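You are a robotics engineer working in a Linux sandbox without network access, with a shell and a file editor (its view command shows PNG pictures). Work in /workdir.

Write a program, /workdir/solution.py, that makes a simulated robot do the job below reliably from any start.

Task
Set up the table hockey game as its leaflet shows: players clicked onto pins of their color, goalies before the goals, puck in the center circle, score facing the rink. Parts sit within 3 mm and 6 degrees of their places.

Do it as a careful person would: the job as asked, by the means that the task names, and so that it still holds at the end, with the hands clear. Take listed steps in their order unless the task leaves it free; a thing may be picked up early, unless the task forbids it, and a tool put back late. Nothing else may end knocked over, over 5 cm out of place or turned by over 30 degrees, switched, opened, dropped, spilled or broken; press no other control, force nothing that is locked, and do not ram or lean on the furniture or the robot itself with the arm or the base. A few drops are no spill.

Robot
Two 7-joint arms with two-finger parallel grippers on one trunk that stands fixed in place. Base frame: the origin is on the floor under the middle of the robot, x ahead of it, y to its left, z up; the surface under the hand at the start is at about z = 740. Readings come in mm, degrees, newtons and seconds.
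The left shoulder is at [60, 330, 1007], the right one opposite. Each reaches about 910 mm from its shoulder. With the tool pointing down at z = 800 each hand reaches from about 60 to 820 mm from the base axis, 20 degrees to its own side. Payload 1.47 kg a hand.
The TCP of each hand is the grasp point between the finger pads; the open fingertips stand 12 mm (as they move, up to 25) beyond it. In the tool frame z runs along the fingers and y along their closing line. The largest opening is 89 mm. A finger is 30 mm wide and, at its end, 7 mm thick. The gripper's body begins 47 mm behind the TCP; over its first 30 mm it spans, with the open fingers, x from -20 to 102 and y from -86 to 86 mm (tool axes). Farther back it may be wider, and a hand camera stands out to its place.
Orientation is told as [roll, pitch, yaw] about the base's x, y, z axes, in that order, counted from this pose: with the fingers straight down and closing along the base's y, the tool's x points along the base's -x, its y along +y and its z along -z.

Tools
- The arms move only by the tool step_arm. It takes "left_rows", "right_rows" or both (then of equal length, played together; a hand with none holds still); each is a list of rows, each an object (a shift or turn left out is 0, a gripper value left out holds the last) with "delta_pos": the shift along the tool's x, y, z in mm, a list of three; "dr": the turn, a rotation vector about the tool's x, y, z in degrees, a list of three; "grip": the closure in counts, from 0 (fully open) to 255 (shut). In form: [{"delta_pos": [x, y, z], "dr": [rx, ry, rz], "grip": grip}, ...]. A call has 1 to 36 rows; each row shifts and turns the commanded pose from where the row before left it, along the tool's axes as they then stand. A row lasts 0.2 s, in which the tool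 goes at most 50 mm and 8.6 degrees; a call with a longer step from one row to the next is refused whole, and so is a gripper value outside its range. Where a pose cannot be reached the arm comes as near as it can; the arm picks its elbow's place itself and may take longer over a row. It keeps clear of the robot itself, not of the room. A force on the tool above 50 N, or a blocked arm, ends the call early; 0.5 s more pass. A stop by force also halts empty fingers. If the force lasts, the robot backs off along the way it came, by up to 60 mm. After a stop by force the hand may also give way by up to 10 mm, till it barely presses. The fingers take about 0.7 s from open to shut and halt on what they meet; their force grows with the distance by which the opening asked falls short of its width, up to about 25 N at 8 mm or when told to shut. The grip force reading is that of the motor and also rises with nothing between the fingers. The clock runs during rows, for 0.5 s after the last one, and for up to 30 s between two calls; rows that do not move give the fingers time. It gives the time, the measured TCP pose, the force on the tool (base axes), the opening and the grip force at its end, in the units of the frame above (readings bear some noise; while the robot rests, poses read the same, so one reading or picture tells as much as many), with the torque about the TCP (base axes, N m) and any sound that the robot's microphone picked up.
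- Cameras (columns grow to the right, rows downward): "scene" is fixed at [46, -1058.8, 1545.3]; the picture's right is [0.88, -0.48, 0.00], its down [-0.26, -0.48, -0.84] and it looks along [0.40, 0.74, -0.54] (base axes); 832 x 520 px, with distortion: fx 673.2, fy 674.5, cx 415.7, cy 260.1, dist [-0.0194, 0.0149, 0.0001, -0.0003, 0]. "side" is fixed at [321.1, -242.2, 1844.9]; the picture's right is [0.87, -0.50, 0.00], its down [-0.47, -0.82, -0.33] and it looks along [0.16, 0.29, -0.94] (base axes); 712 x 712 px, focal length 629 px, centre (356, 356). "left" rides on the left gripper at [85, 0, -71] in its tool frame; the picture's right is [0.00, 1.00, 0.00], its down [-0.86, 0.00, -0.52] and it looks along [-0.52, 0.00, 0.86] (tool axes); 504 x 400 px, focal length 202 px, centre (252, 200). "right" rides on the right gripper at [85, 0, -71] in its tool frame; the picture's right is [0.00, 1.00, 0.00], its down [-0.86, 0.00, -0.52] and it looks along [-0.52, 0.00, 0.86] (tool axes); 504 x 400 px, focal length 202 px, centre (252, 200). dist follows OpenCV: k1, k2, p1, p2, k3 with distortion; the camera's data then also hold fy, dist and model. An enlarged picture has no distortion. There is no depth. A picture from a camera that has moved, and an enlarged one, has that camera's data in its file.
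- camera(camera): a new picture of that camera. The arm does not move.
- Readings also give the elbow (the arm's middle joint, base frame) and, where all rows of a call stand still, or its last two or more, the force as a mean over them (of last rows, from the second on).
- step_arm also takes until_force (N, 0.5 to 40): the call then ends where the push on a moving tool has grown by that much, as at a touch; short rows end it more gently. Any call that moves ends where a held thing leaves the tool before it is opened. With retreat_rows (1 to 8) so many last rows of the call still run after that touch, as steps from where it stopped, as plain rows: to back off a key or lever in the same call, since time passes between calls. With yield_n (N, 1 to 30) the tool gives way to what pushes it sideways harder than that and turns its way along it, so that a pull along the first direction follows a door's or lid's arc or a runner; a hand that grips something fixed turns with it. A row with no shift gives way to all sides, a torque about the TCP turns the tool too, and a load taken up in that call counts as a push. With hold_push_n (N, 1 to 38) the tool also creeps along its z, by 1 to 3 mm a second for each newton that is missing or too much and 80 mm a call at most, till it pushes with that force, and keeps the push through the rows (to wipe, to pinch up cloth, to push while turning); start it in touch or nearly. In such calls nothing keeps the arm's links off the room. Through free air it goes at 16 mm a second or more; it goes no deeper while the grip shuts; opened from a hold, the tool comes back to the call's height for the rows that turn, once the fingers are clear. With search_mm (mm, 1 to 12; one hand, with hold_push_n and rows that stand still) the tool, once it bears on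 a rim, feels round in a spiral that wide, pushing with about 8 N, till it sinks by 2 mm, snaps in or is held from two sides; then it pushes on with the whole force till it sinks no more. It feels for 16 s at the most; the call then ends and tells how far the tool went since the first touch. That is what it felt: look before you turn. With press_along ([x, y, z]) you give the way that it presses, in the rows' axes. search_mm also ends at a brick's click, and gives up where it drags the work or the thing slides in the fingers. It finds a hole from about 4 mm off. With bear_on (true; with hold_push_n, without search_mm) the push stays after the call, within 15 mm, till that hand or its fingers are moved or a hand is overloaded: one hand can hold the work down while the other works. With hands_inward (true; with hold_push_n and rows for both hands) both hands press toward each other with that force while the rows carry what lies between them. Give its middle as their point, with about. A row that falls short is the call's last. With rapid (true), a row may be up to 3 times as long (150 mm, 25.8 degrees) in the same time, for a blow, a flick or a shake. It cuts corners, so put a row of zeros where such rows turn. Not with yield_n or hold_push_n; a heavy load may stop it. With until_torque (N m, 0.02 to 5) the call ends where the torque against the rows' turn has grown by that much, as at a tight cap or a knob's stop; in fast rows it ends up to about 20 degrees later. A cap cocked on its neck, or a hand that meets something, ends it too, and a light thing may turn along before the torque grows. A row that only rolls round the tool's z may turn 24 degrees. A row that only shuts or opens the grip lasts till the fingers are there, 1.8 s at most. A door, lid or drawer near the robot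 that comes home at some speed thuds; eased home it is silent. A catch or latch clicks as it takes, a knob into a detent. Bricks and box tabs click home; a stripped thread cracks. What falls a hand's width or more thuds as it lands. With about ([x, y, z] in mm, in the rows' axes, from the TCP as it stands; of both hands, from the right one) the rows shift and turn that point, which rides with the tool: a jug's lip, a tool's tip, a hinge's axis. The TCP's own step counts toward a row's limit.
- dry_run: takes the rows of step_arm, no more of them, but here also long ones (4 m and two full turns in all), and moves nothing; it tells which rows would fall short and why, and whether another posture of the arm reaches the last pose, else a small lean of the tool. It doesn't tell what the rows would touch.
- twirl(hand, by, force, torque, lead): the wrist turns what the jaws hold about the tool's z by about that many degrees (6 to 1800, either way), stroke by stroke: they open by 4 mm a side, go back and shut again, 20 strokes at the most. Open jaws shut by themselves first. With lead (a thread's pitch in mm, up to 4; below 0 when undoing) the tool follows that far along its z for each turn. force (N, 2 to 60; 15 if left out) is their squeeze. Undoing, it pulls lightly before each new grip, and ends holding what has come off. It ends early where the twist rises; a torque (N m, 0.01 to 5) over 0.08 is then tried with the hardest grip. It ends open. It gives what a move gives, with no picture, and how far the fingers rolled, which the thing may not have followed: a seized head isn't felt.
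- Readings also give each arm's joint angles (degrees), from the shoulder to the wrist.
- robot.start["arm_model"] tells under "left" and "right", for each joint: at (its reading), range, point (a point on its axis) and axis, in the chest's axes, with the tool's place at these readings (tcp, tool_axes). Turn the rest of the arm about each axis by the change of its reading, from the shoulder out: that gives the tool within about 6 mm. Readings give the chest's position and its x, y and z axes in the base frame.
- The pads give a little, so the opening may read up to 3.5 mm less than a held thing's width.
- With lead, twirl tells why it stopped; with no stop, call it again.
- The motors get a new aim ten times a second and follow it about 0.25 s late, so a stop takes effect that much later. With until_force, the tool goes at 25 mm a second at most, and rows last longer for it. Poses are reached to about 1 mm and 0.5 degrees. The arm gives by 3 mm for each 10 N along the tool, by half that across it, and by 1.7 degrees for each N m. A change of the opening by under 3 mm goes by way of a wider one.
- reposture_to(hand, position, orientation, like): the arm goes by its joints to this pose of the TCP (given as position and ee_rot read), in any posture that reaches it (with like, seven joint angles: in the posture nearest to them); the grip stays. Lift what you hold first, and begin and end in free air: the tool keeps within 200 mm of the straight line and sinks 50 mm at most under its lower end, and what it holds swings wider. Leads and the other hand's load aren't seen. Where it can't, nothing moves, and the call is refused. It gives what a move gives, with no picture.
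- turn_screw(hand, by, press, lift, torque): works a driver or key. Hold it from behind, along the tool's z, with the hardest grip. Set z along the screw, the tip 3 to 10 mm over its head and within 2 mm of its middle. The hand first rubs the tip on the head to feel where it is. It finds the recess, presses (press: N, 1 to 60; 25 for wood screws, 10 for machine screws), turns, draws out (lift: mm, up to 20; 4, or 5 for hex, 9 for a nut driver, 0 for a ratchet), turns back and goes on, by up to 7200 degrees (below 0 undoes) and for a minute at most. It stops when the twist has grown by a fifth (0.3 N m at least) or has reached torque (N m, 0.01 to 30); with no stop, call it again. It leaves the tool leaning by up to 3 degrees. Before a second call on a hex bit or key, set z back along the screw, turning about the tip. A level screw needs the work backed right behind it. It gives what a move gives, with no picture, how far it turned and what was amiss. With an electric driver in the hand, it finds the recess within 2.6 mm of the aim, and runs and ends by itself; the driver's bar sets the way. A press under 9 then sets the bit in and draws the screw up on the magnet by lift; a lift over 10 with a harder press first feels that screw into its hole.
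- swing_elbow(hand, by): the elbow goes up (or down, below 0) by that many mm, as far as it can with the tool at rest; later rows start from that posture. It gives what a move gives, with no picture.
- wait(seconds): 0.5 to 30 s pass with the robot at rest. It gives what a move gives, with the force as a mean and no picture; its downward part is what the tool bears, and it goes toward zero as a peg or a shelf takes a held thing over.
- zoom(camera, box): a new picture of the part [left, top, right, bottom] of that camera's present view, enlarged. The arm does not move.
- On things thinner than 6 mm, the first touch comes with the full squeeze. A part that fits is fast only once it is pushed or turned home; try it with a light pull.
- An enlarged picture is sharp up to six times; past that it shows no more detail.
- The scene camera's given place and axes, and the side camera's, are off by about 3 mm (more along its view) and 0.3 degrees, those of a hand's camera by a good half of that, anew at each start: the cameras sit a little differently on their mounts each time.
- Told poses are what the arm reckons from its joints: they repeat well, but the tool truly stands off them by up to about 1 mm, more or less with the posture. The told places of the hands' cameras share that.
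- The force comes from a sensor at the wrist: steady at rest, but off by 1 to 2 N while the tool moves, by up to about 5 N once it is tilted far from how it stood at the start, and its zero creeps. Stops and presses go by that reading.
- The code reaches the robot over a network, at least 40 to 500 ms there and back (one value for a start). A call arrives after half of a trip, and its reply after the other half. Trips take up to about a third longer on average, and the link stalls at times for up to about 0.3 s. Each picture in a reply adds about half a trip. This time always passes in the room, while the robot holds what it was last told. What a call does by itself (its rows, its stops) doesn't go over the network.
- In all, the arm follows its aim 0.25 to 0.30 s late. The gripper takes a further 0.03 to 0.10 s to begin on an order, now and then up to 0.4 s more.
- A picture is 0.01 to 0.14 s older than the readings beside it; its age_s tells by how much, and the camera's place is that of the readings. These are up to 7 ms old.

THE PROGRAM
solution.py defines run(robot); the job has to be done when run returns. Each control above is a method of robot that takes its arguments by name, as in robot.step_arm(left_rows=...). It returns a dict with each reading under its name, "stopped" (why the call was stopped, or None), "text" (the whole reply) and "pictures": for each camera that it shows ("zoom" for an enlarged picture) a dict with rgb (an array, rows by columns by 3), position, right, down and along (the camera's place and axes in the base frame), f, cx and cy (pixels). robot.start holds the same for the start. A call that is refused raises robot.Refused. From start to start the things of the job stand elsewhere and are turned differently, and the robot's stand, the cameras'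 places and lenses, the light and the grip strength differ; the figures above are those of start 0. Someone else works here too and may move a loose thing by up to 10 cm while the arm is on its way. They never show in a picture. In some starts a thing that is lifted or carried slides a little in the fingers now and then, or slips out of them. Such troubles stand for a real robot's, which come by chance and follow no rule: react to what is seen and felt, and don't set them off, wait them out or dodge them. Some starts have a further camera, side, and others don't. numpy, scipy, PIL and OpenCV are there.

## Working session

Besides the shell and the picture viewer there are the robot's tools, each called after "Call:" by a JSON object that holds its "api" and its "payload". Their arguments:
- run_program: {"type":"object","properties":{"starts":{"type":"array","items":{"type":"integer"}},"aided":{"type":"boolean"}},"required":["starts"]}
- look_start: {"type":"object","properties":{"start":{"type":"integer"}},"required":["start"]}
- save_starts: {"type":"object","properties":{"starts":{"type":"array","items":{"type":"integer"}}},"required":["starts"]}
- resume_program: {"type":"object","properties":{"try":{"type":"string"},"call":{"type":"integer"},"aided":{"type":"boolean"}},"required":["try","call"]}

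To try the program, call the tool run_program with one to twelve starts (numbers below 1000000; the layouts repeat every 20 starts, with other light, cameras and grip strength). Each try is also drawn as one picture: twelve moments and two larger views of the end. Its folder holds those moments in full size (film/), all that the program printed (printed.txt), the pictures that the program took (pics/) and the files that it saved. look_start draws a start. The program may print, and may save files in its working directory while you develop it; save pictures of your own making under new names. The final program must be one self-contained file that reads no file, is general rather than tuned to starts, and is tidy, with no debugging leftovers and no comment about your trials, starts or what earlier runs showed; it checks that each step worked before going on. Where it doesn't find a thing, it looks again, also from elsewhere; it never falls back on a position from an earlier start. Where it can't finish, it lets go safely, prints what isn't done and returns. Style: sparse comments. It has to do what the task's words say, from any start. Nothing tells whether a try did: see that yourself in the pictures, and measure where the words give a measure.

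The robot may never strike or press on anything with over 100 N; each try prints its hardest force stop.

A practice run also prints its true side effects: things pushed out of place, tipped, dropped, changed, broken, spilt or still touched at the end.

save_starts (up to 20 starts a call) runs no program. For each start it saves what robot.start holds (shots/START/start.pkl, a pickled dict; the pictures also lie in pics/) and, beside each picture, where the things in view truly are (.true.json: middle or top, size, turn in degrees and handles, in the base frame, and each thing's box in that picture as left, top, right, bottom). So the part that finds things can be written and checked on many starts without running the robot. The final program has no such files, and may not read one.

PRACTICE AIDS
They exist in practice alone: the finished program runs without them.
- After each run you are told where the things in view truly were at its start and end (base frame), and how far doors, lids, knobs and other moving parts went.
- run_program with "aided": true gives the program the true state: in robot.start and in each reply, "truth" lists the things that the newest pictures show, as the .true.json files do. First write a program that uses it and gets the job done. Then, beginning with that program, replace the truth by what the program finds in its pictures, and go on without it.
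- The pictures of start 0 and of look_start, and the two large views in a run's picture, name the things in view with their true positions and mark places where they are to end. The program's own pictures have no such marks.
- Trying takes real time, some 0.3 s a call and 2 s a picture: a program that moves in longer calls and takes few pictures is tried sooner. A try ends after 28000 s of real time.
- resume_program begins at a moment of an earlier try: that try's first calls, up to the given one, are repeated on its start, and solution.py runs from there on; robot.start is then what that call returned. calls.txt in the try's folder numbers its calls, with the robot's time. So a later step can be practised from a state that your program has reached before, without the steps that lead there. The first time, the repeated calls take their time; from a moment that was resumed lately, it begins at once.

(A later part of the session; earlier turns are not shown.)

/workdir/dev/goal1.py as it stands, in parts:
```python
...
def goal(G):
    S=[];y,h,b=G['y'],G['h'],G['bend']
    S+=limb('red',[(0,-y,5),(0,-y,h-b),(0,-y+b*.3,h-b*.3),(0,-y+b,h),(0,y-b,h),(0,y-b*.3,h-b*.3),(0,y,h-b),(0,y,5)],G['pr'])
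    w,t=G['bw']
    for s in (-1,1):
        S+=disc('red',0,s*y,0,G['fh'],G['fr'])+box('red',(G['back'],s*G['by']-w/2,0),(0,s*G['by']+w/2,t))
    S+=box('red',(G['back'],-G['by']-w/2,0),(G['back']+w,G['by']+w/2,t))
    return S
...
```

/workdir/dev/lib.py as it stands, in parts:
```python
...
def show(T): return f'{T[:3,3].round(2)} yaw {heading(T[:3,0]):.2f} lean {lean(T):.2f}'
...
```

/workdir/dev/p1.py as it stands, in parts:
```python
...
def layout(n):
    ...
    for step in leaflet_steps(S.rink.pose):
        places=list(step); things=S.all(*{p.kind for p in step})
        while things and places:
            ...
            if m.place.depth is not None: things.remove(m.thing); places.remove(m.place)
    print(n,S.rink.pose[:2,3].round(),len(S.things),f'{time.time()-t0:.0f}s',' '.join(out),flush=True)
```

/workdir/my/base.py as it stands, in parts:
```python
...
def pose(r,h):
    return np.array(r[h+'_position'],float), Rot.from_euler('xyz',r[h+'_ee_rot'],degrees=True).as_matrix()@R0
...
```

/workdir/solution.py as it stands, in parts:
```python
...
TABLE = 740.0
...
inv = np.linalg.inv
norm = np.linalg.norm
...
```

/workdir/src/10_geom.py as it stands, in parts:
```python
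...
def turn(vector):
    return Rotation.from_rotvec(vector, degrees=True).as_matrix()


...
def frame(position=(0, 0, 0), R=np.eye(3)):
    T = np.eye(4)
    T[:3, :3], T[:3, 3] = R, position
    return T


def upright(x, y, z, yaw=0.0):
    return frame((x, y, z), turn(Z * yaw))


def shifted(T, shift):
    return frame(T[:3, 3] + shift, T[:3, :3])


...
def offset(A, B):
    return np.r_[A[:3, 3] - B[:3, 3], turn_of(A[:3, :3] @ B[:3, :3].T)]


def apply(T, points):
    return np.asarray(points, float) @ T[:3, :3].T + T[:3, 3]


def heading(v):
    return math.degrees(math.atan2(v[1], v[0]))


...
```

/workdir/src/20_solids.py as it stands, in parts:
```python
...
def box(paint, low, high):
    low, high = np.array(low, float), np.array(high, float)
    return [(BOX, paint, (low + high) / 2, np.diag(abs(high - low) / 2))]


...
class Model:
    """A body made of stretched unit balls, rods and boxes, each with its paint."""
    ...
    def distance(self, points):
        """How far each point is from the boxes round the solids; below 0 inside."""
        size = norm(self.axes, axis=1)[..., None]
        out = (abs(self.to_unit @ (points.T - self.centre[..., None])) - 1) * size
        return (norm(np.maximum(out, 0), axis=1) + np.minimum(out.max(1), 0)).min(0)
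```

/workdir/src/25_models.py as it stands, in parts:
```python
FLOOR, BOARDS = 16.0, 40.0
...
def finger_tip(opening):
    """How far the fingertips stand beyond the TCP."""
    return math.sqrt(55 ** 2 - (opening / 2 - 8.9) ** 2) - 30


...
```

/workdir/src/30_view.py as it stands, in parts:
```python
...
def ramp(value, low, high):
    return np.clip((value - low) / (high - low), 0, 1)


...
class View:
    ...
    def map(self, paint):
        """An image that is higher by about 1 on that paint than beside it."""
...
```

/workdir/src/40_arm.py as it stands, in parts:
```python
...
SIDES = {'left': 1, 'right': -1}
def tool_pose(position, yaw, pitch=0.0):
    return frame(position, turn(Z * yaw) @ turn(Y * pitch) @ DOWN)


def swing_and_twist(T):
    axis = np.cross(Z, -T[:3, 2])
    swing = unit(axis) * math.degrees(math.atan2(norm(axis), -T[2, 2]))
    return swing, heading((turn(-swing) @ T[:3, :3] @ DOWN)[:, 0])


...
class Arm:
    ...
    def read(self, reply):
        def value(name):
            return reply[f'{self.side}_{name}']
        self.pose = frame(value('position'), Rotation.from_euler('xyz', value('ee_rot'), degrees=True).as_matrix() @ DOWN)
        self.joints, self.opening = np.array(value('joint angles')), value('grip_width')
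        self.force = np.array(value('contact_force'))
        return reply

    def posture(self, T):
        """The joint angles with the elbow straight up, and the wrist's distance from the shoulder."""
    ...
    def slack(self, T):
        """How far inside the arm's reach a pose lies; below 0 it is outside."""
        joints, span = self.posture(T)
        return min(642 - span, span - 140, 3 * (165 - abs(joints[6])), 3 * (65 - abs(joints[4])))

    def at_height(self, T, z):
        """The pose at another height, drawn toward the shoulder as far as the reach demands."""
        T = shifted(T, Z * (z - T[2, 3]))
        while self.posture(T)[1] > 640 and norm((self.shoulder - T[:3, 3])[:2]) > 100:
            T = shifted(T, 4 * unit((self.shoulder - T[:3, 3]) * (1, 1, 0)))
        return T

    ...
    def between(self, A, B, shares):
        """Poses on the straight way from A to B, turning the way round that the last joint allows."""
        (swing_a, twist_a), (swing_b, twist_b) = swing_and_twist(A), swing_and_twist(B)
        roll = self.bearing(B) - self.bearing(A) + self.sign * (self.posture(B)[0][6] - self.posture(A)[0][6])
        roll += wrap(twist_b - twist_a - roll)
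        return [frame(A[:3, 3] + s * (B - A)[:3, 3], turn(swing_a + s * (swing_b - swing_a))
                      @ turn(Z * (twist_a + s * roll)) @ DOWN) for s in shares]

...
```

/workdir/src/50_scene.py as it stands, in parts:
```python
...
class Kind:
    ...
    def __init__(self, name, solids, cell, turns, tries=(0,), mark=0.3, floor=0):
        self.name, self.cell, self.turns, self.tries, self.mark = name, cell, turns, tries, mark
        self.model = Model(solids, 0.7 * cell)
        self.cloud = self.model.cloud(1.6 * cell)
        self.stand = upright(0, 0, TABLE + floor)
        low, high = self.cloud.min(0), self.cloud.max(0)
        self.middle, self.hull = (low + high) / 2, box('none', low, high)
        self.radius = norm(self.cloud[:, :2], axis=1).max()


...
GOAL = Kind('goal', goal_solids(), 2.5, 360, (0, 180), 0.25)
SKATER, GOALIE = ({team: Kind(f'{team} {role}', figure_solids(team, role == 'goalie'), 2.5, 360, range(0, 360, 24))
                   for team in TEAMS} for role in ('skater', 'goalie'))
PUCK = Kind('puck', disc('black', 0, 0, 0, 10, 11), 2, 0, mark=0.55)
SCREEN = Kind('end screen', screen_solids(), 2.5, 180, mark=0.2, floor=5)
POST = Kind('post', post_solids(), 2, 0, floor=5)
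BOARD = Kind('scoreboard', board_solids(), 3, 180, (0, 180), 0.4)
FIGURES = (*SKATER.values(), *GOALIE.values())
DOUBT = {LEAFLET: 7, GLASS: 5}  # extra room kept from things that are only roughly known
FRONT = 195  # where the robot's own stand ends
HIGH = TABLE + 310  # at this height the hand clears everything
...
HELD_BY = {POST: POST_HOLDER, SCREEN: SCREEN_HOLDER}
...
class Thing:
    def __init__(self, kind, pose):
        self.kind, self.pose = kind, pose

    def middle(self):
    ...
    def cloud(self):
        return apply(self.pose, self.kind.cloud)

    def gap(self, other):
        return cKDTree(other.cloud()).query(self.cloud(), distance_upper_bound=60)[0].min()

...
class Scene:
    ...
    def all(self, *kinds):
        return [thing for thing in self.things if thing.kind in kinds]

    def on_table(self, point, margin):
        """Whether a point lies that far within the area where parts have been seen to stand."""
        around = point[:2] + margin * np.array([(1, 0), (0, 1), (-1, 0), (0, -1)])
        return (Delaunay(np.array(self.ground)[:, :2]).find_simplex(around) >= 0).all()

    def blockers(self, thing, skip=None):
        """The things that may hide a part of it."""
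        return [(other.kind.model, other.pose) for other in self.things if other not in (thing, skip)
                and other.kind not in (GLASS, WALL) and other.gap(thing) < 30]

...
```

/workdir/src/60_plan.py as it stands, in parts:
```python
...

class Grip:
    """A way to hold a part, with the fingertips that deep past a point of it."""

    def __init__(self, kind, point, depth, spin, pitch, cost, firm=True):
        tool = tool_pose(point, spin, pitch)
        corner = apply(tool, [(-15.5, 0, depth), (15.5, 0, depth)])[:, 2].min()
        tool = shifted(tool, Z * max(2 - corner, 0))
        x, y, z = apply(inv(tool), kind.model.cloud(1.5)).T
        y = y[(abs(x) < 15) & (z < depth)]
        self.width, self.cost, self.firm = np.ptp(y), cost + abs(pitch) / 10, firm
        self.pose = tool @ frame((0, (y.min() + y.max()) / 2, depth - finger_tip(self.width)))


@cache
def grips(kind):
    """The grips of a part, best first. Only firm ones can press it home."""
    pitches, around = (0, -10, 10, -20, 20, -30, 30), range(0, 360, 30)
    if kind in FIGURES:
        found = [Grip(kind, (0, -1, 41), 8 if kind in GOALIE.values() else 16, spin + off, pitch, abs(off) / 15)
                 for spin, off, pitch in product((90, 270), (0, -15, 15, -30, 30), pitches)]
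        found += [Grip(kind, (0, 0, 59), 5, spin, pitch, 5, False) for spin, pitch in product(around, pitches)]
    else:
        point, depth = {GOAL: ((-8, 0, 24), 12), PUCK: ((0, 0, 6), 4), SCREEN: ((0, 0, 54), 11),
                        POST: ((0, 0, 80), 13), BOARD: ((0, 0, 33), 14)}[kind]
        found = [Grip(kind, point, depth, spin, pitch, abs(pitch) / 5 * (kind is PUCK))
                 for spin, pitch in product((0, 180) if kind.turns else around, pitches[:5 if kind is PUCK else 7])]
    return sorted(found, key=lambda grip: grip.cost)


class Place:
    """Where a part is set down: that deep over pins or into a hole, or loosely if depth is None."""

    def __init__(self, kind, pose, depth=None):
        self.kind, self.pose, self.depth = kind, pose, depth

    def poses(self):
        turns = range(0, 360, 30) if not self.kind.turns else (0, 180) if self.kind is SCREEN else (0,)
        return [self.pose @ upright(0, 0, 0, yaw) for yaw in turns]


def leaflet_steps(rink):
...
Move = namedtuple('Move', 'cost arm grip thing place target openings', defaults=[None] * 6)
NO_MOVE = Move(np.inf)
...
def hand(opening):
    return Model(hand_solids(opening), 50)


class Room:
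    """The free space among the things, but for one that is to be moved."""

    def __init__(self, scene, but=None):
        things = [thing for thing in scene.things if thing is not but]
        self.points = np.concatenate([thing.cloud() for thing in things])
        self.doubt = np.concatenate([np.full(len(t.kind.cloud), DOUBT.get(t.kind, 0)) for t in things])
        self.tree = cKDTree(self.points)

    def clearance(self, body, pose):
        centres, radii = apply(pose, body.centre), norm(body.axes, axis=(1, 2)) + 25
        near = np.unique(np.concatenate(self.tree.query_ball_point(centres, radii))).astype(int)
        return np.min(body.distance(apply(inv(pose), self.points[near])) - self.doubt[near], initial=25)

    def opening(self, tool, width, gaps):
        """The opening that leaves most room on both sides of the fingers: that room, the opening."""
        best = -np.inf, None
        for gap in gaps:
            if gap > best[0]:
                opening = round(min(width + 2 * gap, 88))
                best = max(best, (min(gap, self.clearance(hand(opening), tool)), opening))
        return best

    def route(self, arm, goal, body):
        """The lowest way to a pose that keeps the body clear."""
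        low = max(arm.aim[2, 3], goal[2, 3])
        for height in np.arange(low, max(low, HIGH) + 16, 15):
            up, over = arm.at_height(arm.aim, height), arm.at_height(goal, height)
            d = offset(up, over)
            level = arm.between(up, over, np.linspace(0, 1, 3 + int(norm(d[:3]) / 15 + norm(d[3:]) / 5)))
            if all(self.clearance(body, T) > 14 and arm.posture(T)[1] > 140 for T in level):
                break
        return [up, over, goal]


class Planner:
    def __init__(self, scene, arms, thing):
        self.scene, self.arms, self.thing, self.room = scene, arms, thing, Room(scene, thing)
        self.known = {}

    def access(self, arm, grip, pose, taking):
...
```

```bash
cd /workdir; cat > dev/p2.py <<'E'
__name__='x'; exec(open('/workdir/dev/p1.py').read())
def why(S,t,pose,arms,taking=True,n=3):
    P=Planner(S,arms,t); out=[]
    for g,a in product(grips(t.kind),arms):
        T=pose@g.pose; sl=min(a.slack(T),a.slack(shifted(T,Z*45)))
        if sl<-60: continue
        r,o=P.room.opening(T,g.width,(8,5,3) if taking else (5,3.5,2))
        b=min((hand(o).distance(apply(inv(T),x.cloud())).min()-DOUBT.get(x.kind,0),x.kind.name) for x in S.things if x is not t)
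        sw,tw=swing_and_twist(g.pose)
        out.append((min(sl/5,r-2),f'{a.side[0]} spin{tw:.0f} p{np.dot(sw,-g.pose[:3,1]*-1):.0f} w{g.width:.0f} slack{sl:.0f} room{r:.1f} {b[1]}'))
    print('   ',' | '.join(s for _,s in sorted(out,reverse=True)[:n]))
def near(S,xy): return min(S.things[1:],key=lambda t:norm(t.pose[:2,3]-xy))
if len(sys.argv)>1:
  arms=[Arm(Rb,s) for s in SIDES]
  for a in sys.argv[1:]:
    n,x,y=map(int,a.split(',')); S=layout(n); t=near(S,(x,y)); steps=leaflet_steps(S.rink.pose)
    k=[i for i,st in enumerate(steps) if any(p.kind is t.kind for p in st)][0]
    for st in steps[:k]:
        th=S.all(*{p.kind for p in st})
        for p in st:
            c=[x for x in th if x.kind is p.kind]
            if c: c[0].pose=p.pose; th.remove(c[0])
    print(n,t.kind.name,show(t.pose),'rel',(t.pose-S.rink.pose)[:2,3].round()); why(S,t,t.pose,arms)
    if t.kind not in FIGURES:
        for p in steps[k]: why(S,t,p.pose,arms,False,2)
E
python3 dev/p2.py 0,794,-260 3,807,-379 4,689,-550 6,754,206 7,629,193 8,680,190 10,774,193 11,581,-381 15,521,-547 15,683,88 15,773,124 19,742,152
```

```text
0 goal [ 793.99 -259.86  740.19] yaw -76.60 lean 0.00 rel [ 224. -288.]
    r spin180 p20 w65 slack-14 room0.9 leaflet | r spin0 p-20 w65 slack-14 room0.9 leaflet | r spin180 p10 w65 slack-16 room8.0 leaflet
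    r spin180 p-30 w69 slack63 room5.0 rink | r spin180 p-20 w69 slack43 room5.0 rink
    r spin180 p30 w65 slack51 room5.0 rink | r spin180 p20 w65 slack96 room5.0 rink
3 scoreboard [ 806.56 -378.67  739.85] yaw -14.30 lean 0.00 rel [ 286. -259.]
    r spin0 p-10 w22 slack-9 room0.1 leaflet | r spin180 p10 w22 slack11 room0.1 leaflet | r spin0 p-20 w22 slack2 room-0.8 leaflet
    r spin180 p30 w22 slack26 room5.0 post | r spin180 p20 w22 slack43 room5.0 post
4 scoreboard [ 688.63 -549.8   739.9 ] yaw -159.91 lean 0.00 rel [ 219. -380.]
    r spin180 p20 w22 slack-25 room7.5 leaflet | r spin0 p-20 w22 slack-25 room7.5 leaflet | r spin180 p10 w22 slack12 room-13.0 leaflet
    r spin180 p30 w22 slack90 room5.0 post | r spin180 p20 w22 slack107 room5.0 post
6 purple skater [754.   206.26 740.  ] yaw 61.00 lean 0.00 rel [232. 224.]
    l spin120 p30 w15 slack124 room-10.1 leaflet | l spin-60 p-30 w15 slack38 room-10.1 leaflet | l spin75 p30 w26 slack70 room-10.3 leaflet
7 end screen [629. 193. 745.] yaw -75.00 lean 0.00 rel [ 59. 310.]
    l spin180 p30 w6 slack55 room8.0 end screen | l spin180 p20 w6 slack105 room8.0 end screen | l spin180 p10 w6 slack144 room8.0 end screen
    r spin180 p30 w6 slack63 room5.0 goal | r spin180 p20 w6 slack116 room5.0 goal
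    r spin180 p30 w6 slack71 room5.0 goal | r spin180 p20 w6 slack189 room5.0 goal
8 end screen [679.66 189.66 744.77] yaw 83.28 lean 0.00 rel [110. 360.]
    l spin180 p30 w6 slack48 room8.0 end screen | l spin180 p20 w6 slack59 room8.0 end screen | l spin180 p10 w6 slack68 room8.0 end screen
    r spin180 p30 w6 slack51 room5.0 goal | r spin180 p20 w6 slack123 room5.0 goal
    r spin180 p30 w6 slack138 room5.0 goal | r spin180 p20 w6 slack174 room5.0 goal
10 end screen [773.71 193.13 744.94] yaw 93.62 lean 0.00 rel [154. 313.]
    l spin180 p-30 w6 slack8 room8.0 end screen | l spin0 p30 w6 slack8 room8.0 end screen | l spin180 p-20 w6 slack3 room8.0 end screen
    r spin180 p30 w6 slack77 room5.0 goal | r spin180 p20 w6 slack83 room5.0 goal
    r spin180 p30 w6 slack109 room5.0 goal | r spin180 p20 w6 slack192 room5.0 goal
11 goal [ 580.67 -380.88  740.  ] yaw -82.00 lean 0.00 rel [  14. -312.]
    r spin180 p30 w65 slack56 room-0.5 scoreboard | r spin0 p-30 w65 slack56 room-0.5 scoreboard | r spin180 p20 w65 slack95 room-0.7 scoreboard
    r spin180 p10 w65 slack22 room5.0 rink | r spin180 p0 w65 slack53 room5.0 rink
    r spin180 p30 w65 slack63 room5.0 rink | r spin180 p20 w65 slack99 room5.0 rink
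15 goal [ 521.22 -547.29  740.  ] yaw -169.00 lean 0.00 rel [  50. -427.]
    r spin180 p-30 w69 slack-51 room-4.2 glass | r spin0 p30 w69 slack-51 room-4.2 glass | r spin0 p20 w69 slack63 room-9.4 glass
    r spin180 p30 w65 slack52 room5.0 rink | r spin180 p20 w65 slack60 room5.0 rink
    r spin180 p30 w65 slack58 room5.0 rink | r spin180 p20 w65 slack90 room5.0 rink
15 purple skater [682.62  88.03 740.  ] yaw 161.00 lean 0.00 rel [212. 208.]
    r spin-150 p-30 w15 slack77 room-4.7 leaflet | l spin-150 p-30 w15 slack61 room-4.7 leaflet | r spin30 p30 w15 slack77 room-4.7 leaflet
15 puck [773. 124. 740.] yaw -94.00 lean 0.00 rel [302. 244.]
    l spin180 p20 w22 slack-12 room-11.4 leaflet | l spin0 p-20 w22 slack-12 room-14.6 leaflet | l spin-30 p-20 w22 slack-60 room-15.1 wall
    r spin60 p20 w22 slack66 room5.0 purple skater | r spin30 p20 w22 slack107 room5.0 purple skater
19 goal [741.54 151.69 740.  ] yaw -16.00 lean 0.00 rel [271. 323.]
    l spin180 p30 w65 slack135 room-1.2 leaflet | l spin180 p20 w65 slack103 room-4.2 leaflet | l spin0 p-30 w65 slack-32 room-5.0 end screen
    r spin180 p30 w65 slack54 room5.0 rink | r spin180 p20 w65 slack64 room5.0 rink
    r spin180 p30 w65 slack71 room5.0 rink | r spin180 p20 w65 slack98 room5.0 rink
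```

```bash
cd /workdir; python3 - <<'E'
p='src/60_plan.py'; s=open(p).read()
a=s.index("class Grip:"); b=s.index("class Place:")
s=s[:a]+'''class Grip:
    """A way to hold a part, with the fingertips that deep past a point of it.

    The tool may come rolled to one side; the flat sides of the part then square up to the pads.
    """

    def __init__(self, cloud, point, depth, spin, pitch, cost, roll=0, firm=True):
        def centred(tool):
            corner = apply(tool, list(product((-15.5, 15.5), (-roll * 3.5, roll * 3.5), [depth])))[:, 2].min()
            tool = shifted(tool, Z * max(2 - corner, 0))
            x, y, z = apply(inv(tool), cloud).T
            y = y[(abs(x) < 15) & (z < depth)]
            return tool @ frame((0, (y.min() + y.max()) / 2, depth - finger_tip(np.ptp(y)))), np.ptp(y)
        tool = tool_pose(point, spin, pitch)
        self.pose, self.width = centred(tool)
        self.entry, self.span = centred(tool @ frame(R=turn(X * roll)))
        self.cost, self.firm = cost + abs(pitch) / 10 + abs(roll) / 2, firm


@cache
def grips(kind):
    """The grips of a part, best first. Only firm ones can press it home."""
    cloud, around = kind.model.cloud(1.5), range(0, 360, 30)
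    pitches, rolls = (0, -10, 10, -20, 20, -30, 30), (0, -5, 5, -10, 10)
    if kind in FIGURES:
        found = [Grip(cloud, (0, -1, 41), 8 if kind in GOALIE.values() else 16, spin + off, pitch, abs(off) / 15)
                 for spin, off, pitch in product((90, 270), (0, -15, 15, -30, 30), pitches)]
        found += [Grip(cloud, (0, 0, 59), 5, spin, pitch, 5, firm=False) for spin, pitch in product(around, pitches)]
    elif kind is GOAL:
        found = [Grip(cloud, (x, 0, 25), 11, spin, pitch, abs(x + 6) / 5, roll)
                 for x, spin, pitch, roll in product((-6, 4), (0, 180), pitches, rolls)]
    elif kind is BOARD:
        found = [Grip(cloud, (x, 0, 33), 14, spin, pitch, abs(x) / 15, roll)
                 for x, spin, pitch, roll in product((0, -20, 20, -40, 40), (0, 180), pitches, rolls)]
    elif kind is SCREEN:
        found = [Grip(cloud, (x, 0, 54), 11, spin, pitch, abs(x) / 10)
                 for x, spin, pitch in product((0, -30, 30), (0, 180), pitches)]
    elif kind is POST:
        found = [Grip(cloud, (0, 0, 80), 13, spin, pitch, 0) for spin, pitch in product(around, pitches)]
    else:
        found = [Grip(cloud, (0, 0, 6), 4, spin, pitch, abs(pitch) / 5) for spin, pitch in product(around, pitches[:5])]
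    return sorted(found, key=lambda grip: grip.cost)


'''+s[b:]
a=s.index("class Room:")
s=s[:a]+'''class Room:
    """The free space among the things, but for some that are to be moved."""

    def __init__(self, scene, *but):
        things = [thing for thing in scene.things if thing not in but]
        self.points = np.concatenate([thing.cloud() for thing in things])
        self.doubt = np.concatenate([np.full(len(t.kind.cloud), DOUBT.get(t.kind, 0)) for t in things])
        self.tree = cKDTree(self.points)

    def clearance(self, body, pose):
        centres, radii = apply(pose, body.centre), norm(body.axes, axis=(1, 2)) + 25
        near = np.unique(np.concatenate(self.tree.query_ball_point(centres, radii))).astype(int)
        return np.min(body.distance(apply(inv(pose), self.points[near])) - self.doubt[near], initial=25)

    def opening(self, tool, width, gaps):
        """The opening that leaves most room on both sides of the fingers: that room, the opening."""
        best = -np.inf, None
        for gap in gaps:
            if gap > best[0]:
                opening = round(min(width + 2 * gap, 88))
                best = max(best, (min(gap, self.clearance(hand(opening), tool)), opening))
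        return best

    def route(self, arm, goal, body):
        """The lowest way to a pose that keeps the body clear, or else the clearest."""
        def lack(A, B, need):
            d = offset(A, B)
            poses = arm.between(A, B, np.linspace(0, 1, 2 + int(norm(d[:3]) / 15 + norm(d[3:]) / 5)))
            return max(max(need - self.clearance(body, T), 140 - arm.posture(T)[1]) for T in poses)
        start, ways = arm.aim, []
        needs = [min(self.clearance(body, T) - 1, 14) for T in (start, goal)]
        low = max(start[2, 3], goal[2, 3])
        for height in np.arange(low, max(low, HIGH) + 31, 15):
            up, over = arm.at_height(start, height), arm.at_height(goal, height)
            ways.append((max(lack(start, up, needs[0]), lack(up, over, 14), lack(over, goal, needs[1])), [up, over, goal]))
            if ways[-1][0] <= 0:
                break
        return min(ways, key=lambda way: way[0])[1]


class Planner:
    """Plans the moves of one part, as if some other things were gone."""

    def __init__(self, scene, arms, thing, *gone):
        self.scene, self.arms, self.thing, self.room = scene, arms, thing, Room(scene, thing, *gone)
        self.known = {}

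    def access(self, arm, tool, width, taking):
        """The cost of having the tool at a pose, and the opening to come or to leave with."""
        key = arm, taking, round(width), np.round(tool, 2).tobytes()
        if key not in self.known:
            slack, room, opening = min(arm.slack(tool), arm.slack(shifted(tool, Z * 45))), 0, None
            if slack > 0:
                room, opening = self.room.opening(tool, width, (8, 5, 3) if taking else (5, 3.5, 2))
            spare = room - (2 if taking else 1)
            cost = 3 * ramp(-slack, -25, 0) + 6 * ramp(-spare, -4 if taking else -2, 0) ** 2
            self.known[key] = cost if spare >= 0 else np.inf, opening
        return self.known[key]

    def direct(self, place, start=None, limit=np.inf):
        """The best single move of the part to a place."""
        best, targets = Move(limit), place.poses()
        start = self.thing.pose if start is None else start
        for grip, arm in product(grips(self.thing.kind), self.arms) if place.kind is self.thing.kind else ():
            if grip.cost < best.cost and (grip.firm or place.depth is None):
                take, wide = self.access(arm, start @ grip.entry, grip.span, True)
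                for target in targets:
                    if grip.cost + take < best.cost:
                        put, narrow = self.access(arm, target @ grip.pose, grip.width, False)
                        cost = grip.cost + take + put + 0.2 * (arm is not self.arms[0])
                        if cost < best.cost:
                            best = Move(cost, arm, grip, self.thing, place, target, (wide, narrow))
        return best if best.arm else NO_MOVE

    def spots(self, ice=True):
        """Free spots for setting the part down, roomy and central ones first; each with its possible turns."""
        kind, rink, taken = self.thing.kind, self.scene.rink.pose, [self.thing.pose]
        corners = np.array(list(product(*zip(kind.cloud.min(0), kind.cloud.max(0)))))

        def free(pose):
            x, y, _ = abs(apply(inv(rink), apply(pose, corners)).T)
            if pose[2, 3] > TABLE + 1:
                held_up = ice and x.max() < 192 and y.max() < 107
            else:
                held_up = self.scene.on_table(apply(pose, corners))
            return held_up and self.room.clearance(kind.hull, pose) > 6

        def merit(pose):
            return norm((pose - rink)[:2, 3]) / 15 - min(self.room.tree.query(apply(pose, Z * 15))[0], kind.radius + 30)
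        poses = [rink @ upright(x, y, FLOOR * (abs(x) < 210 and abs(y) < 125))
                 for x, y in product(range(-352, 353, 22), range(-220, 221, 22))]
        for pose in sorted(poses, key=merit) if kind not in HELD_BY else ():
            if len(taken) < 12 and all(norm((pose - other)[:2, 3]) > 60 for other in taken):
                turns = [pose @ upright(0, 0, 0, yaw) @ frame(-kind.middle * (1, 1, 0))
                         for yaw in range(0, 360 if kind.turns else 1, 30)]
                if stops := [Place(kind, T) for T in turns if free(T)]:
                    taken.append(pose)
                    yield stops

    def detour(self, places, limit=np.inf):
        """The first of two moves that set the part down on the way, for another grip or the other hand."""
        best = Move(limit - 4)
        for stops in self.spots():
            for stop in stops:
                first = self.direct(stop, limit=best.cost)
                for place in places if first.arm else ():
                    cost = first.cost + self.direct(place, stop.pose, best.cost - first.cost).cost
                    if cost < best.cost:
                        best = first._replace(cost=cost)
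            if best.arm:
                return best._replace(cost=best.cost + 4)
        return NO_MOVE

    def any_move(self, places):
        return min((self.direct(place) for place in places), key=cost_of).arm or self.detour(places).arm


def cost_of(move):
    return move.cost


def next_move(scene, arms, things, places):
    """Shares the places out among the parts and gives the easiest move; arms[0] is the one at work."""
    planners = [Planner(scene, arms, thing) for thing in things]
    moves = [[planner.direct(place) for place in places] for planner in planners]
    pairs = zip(*linear_sum_assignment([[min(move.cost, 30) for move in row] for row in moves]))
    best = min((moves[i][j] for i, j in pairs), key=cost_of)
    for planner in planners if best.cost > 8 else ():
        best = min(best, planner.detour(places, best.cost), key=cost_of)
    return best if best.arm else making_way(scene, arms, things, places)


def making_way(scene, arms, things, places):
    """A move of another part that frees one of these: on to an open place of its kind, or aside."""
    for thing, other in product(things, scene.things):
        if other.place and other.kind is thing.kind and Planner(scene, arms, thing, other).any_move([other.place]):
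            move = min(map(Planner(scene, arms, other).direct, places), key=cost_of)
            if move.arm:
                return move
    loose = [thing for thing in scene.all(*PARTS) if not thing.place]
    for thing in things:
        for other in sorted(loose, key=thing.gap)[1:5]:
            if Planner(scene, arms, thing, other).any_move(places):
                planner = Planner(scene, arms, other)
                for stops in planner.spots(ice=False):
                    move = min(map(planner.direct, stops), key=cost_of)
                    if move.arm and norm((move.target - thing.pose)[:2, 3]) > 110 + other.kind.radius:
                        return move
    return NO_MOVE
'''
open(p,'w').write(s)
p='src/50_scene.py'; s=open(p).read()
s=s.replace("self.middle, self.hull = (low + high) / 2, box('none', low, high)","self.middle, self.hull = (low + high) / 2, Model(box('none', low, high), 50)")
s=s.replace("DOUBT = {","PARTS = (GOAL, *FIGURES, PUCK, SCREEN, POST, BOARD)\nDOUBT = {")
s=s.replace("        self.kind, self.pose = kind, pose\n","        self.kind, self.pose, self.place = kind, pose, None\n")
a=s.index("    def on_table("); b=s.index("    def blockers(")
s=s[:a]+'''    def on_table(self, points):
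        """Whether the points lie within the area where things have been seen to stand."""
        return (Delaunay(np.array(self.ground)[:, :2]).find_simplex(points[:, :2]) >= 0).all()

'''+s[b:]
s=s.replace("distance_upper_bound=60","distance_upper_bound=200")
open(p,'w').write(s)
p='dev/p1.py'; s=open(p).read()
a=s.index("        places=list(step)")
b=s.index("    print(n,S.rink")
s=s[:a]+'''        for _ in range(14):
            places=[p for p in step if all(t.place is not p for t in S.things)]; things=[t for t in S.all(*{p.kind for p in places}) if not t.place]
            if not things: break
            m=next_move(S,arms,things,places)
            if not m.arm: out.append('FAIL '+str([(t.kind.name,t.pose[:2,3].round().tolist(),round(heading(t.pose[:2,0]))) for t in things])); break
            if arms[0] is not m.arm: arms.reverse()
            if m.cost>4.5 or m.place.depth is None or m.thing.place: out.append(f"{m.thing.kind.name.split()[-1][:6]}{m.arm.side[0]}{m.cost:.0f}{'*'*(m.place.depth is None)}{'H'*(not m.grip.firm)}{'R'*bool(m.thing.place)}")
            m.thing.pose=m.target; m.thing.place=m.place if m.place.depth is not None else None
'''+s[b:]
open(p,'w').write(s)
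E
(python3 dev/p1.py 0 3 4 7 5 > dev/a.txt 2>&1 & python3 dev/p1.py 8 10 11 14 16 > dev/b.txt 2>&1; wait); cat dev/a.txt dev/b.txt
```

```text
0 [570.  28.] 27 34s goalr5 goaliel5 goalier9
3 [ 520. -120.] 27 23s goaliel7 goalier10 puckl6 scorebr5
4 [ 470. -170.] 26 4s skaterl5 goaliel6 goalier5 scorebr6
7 [ 570. -117.] 22 3s goaliel7 goalier7 screenr9
5 [420.  27.] 22 12s goaliel8 goalier7
8 [ 570. -170.] 27 4s goalier6 goalier5 screenr8
10 [ 620. -120.] 27 6s goaliel7 goalier7 screenr1R screenl5
11 [567. -69.] 22 22s scorebr5* skaterr5 goalier7 goalier5 screenl6 scorebl5
14 [521. -70.] 27 5s goaliel5 goalier7
16 [ 471. -120.] 27 4s goaliel5 goalier5
```

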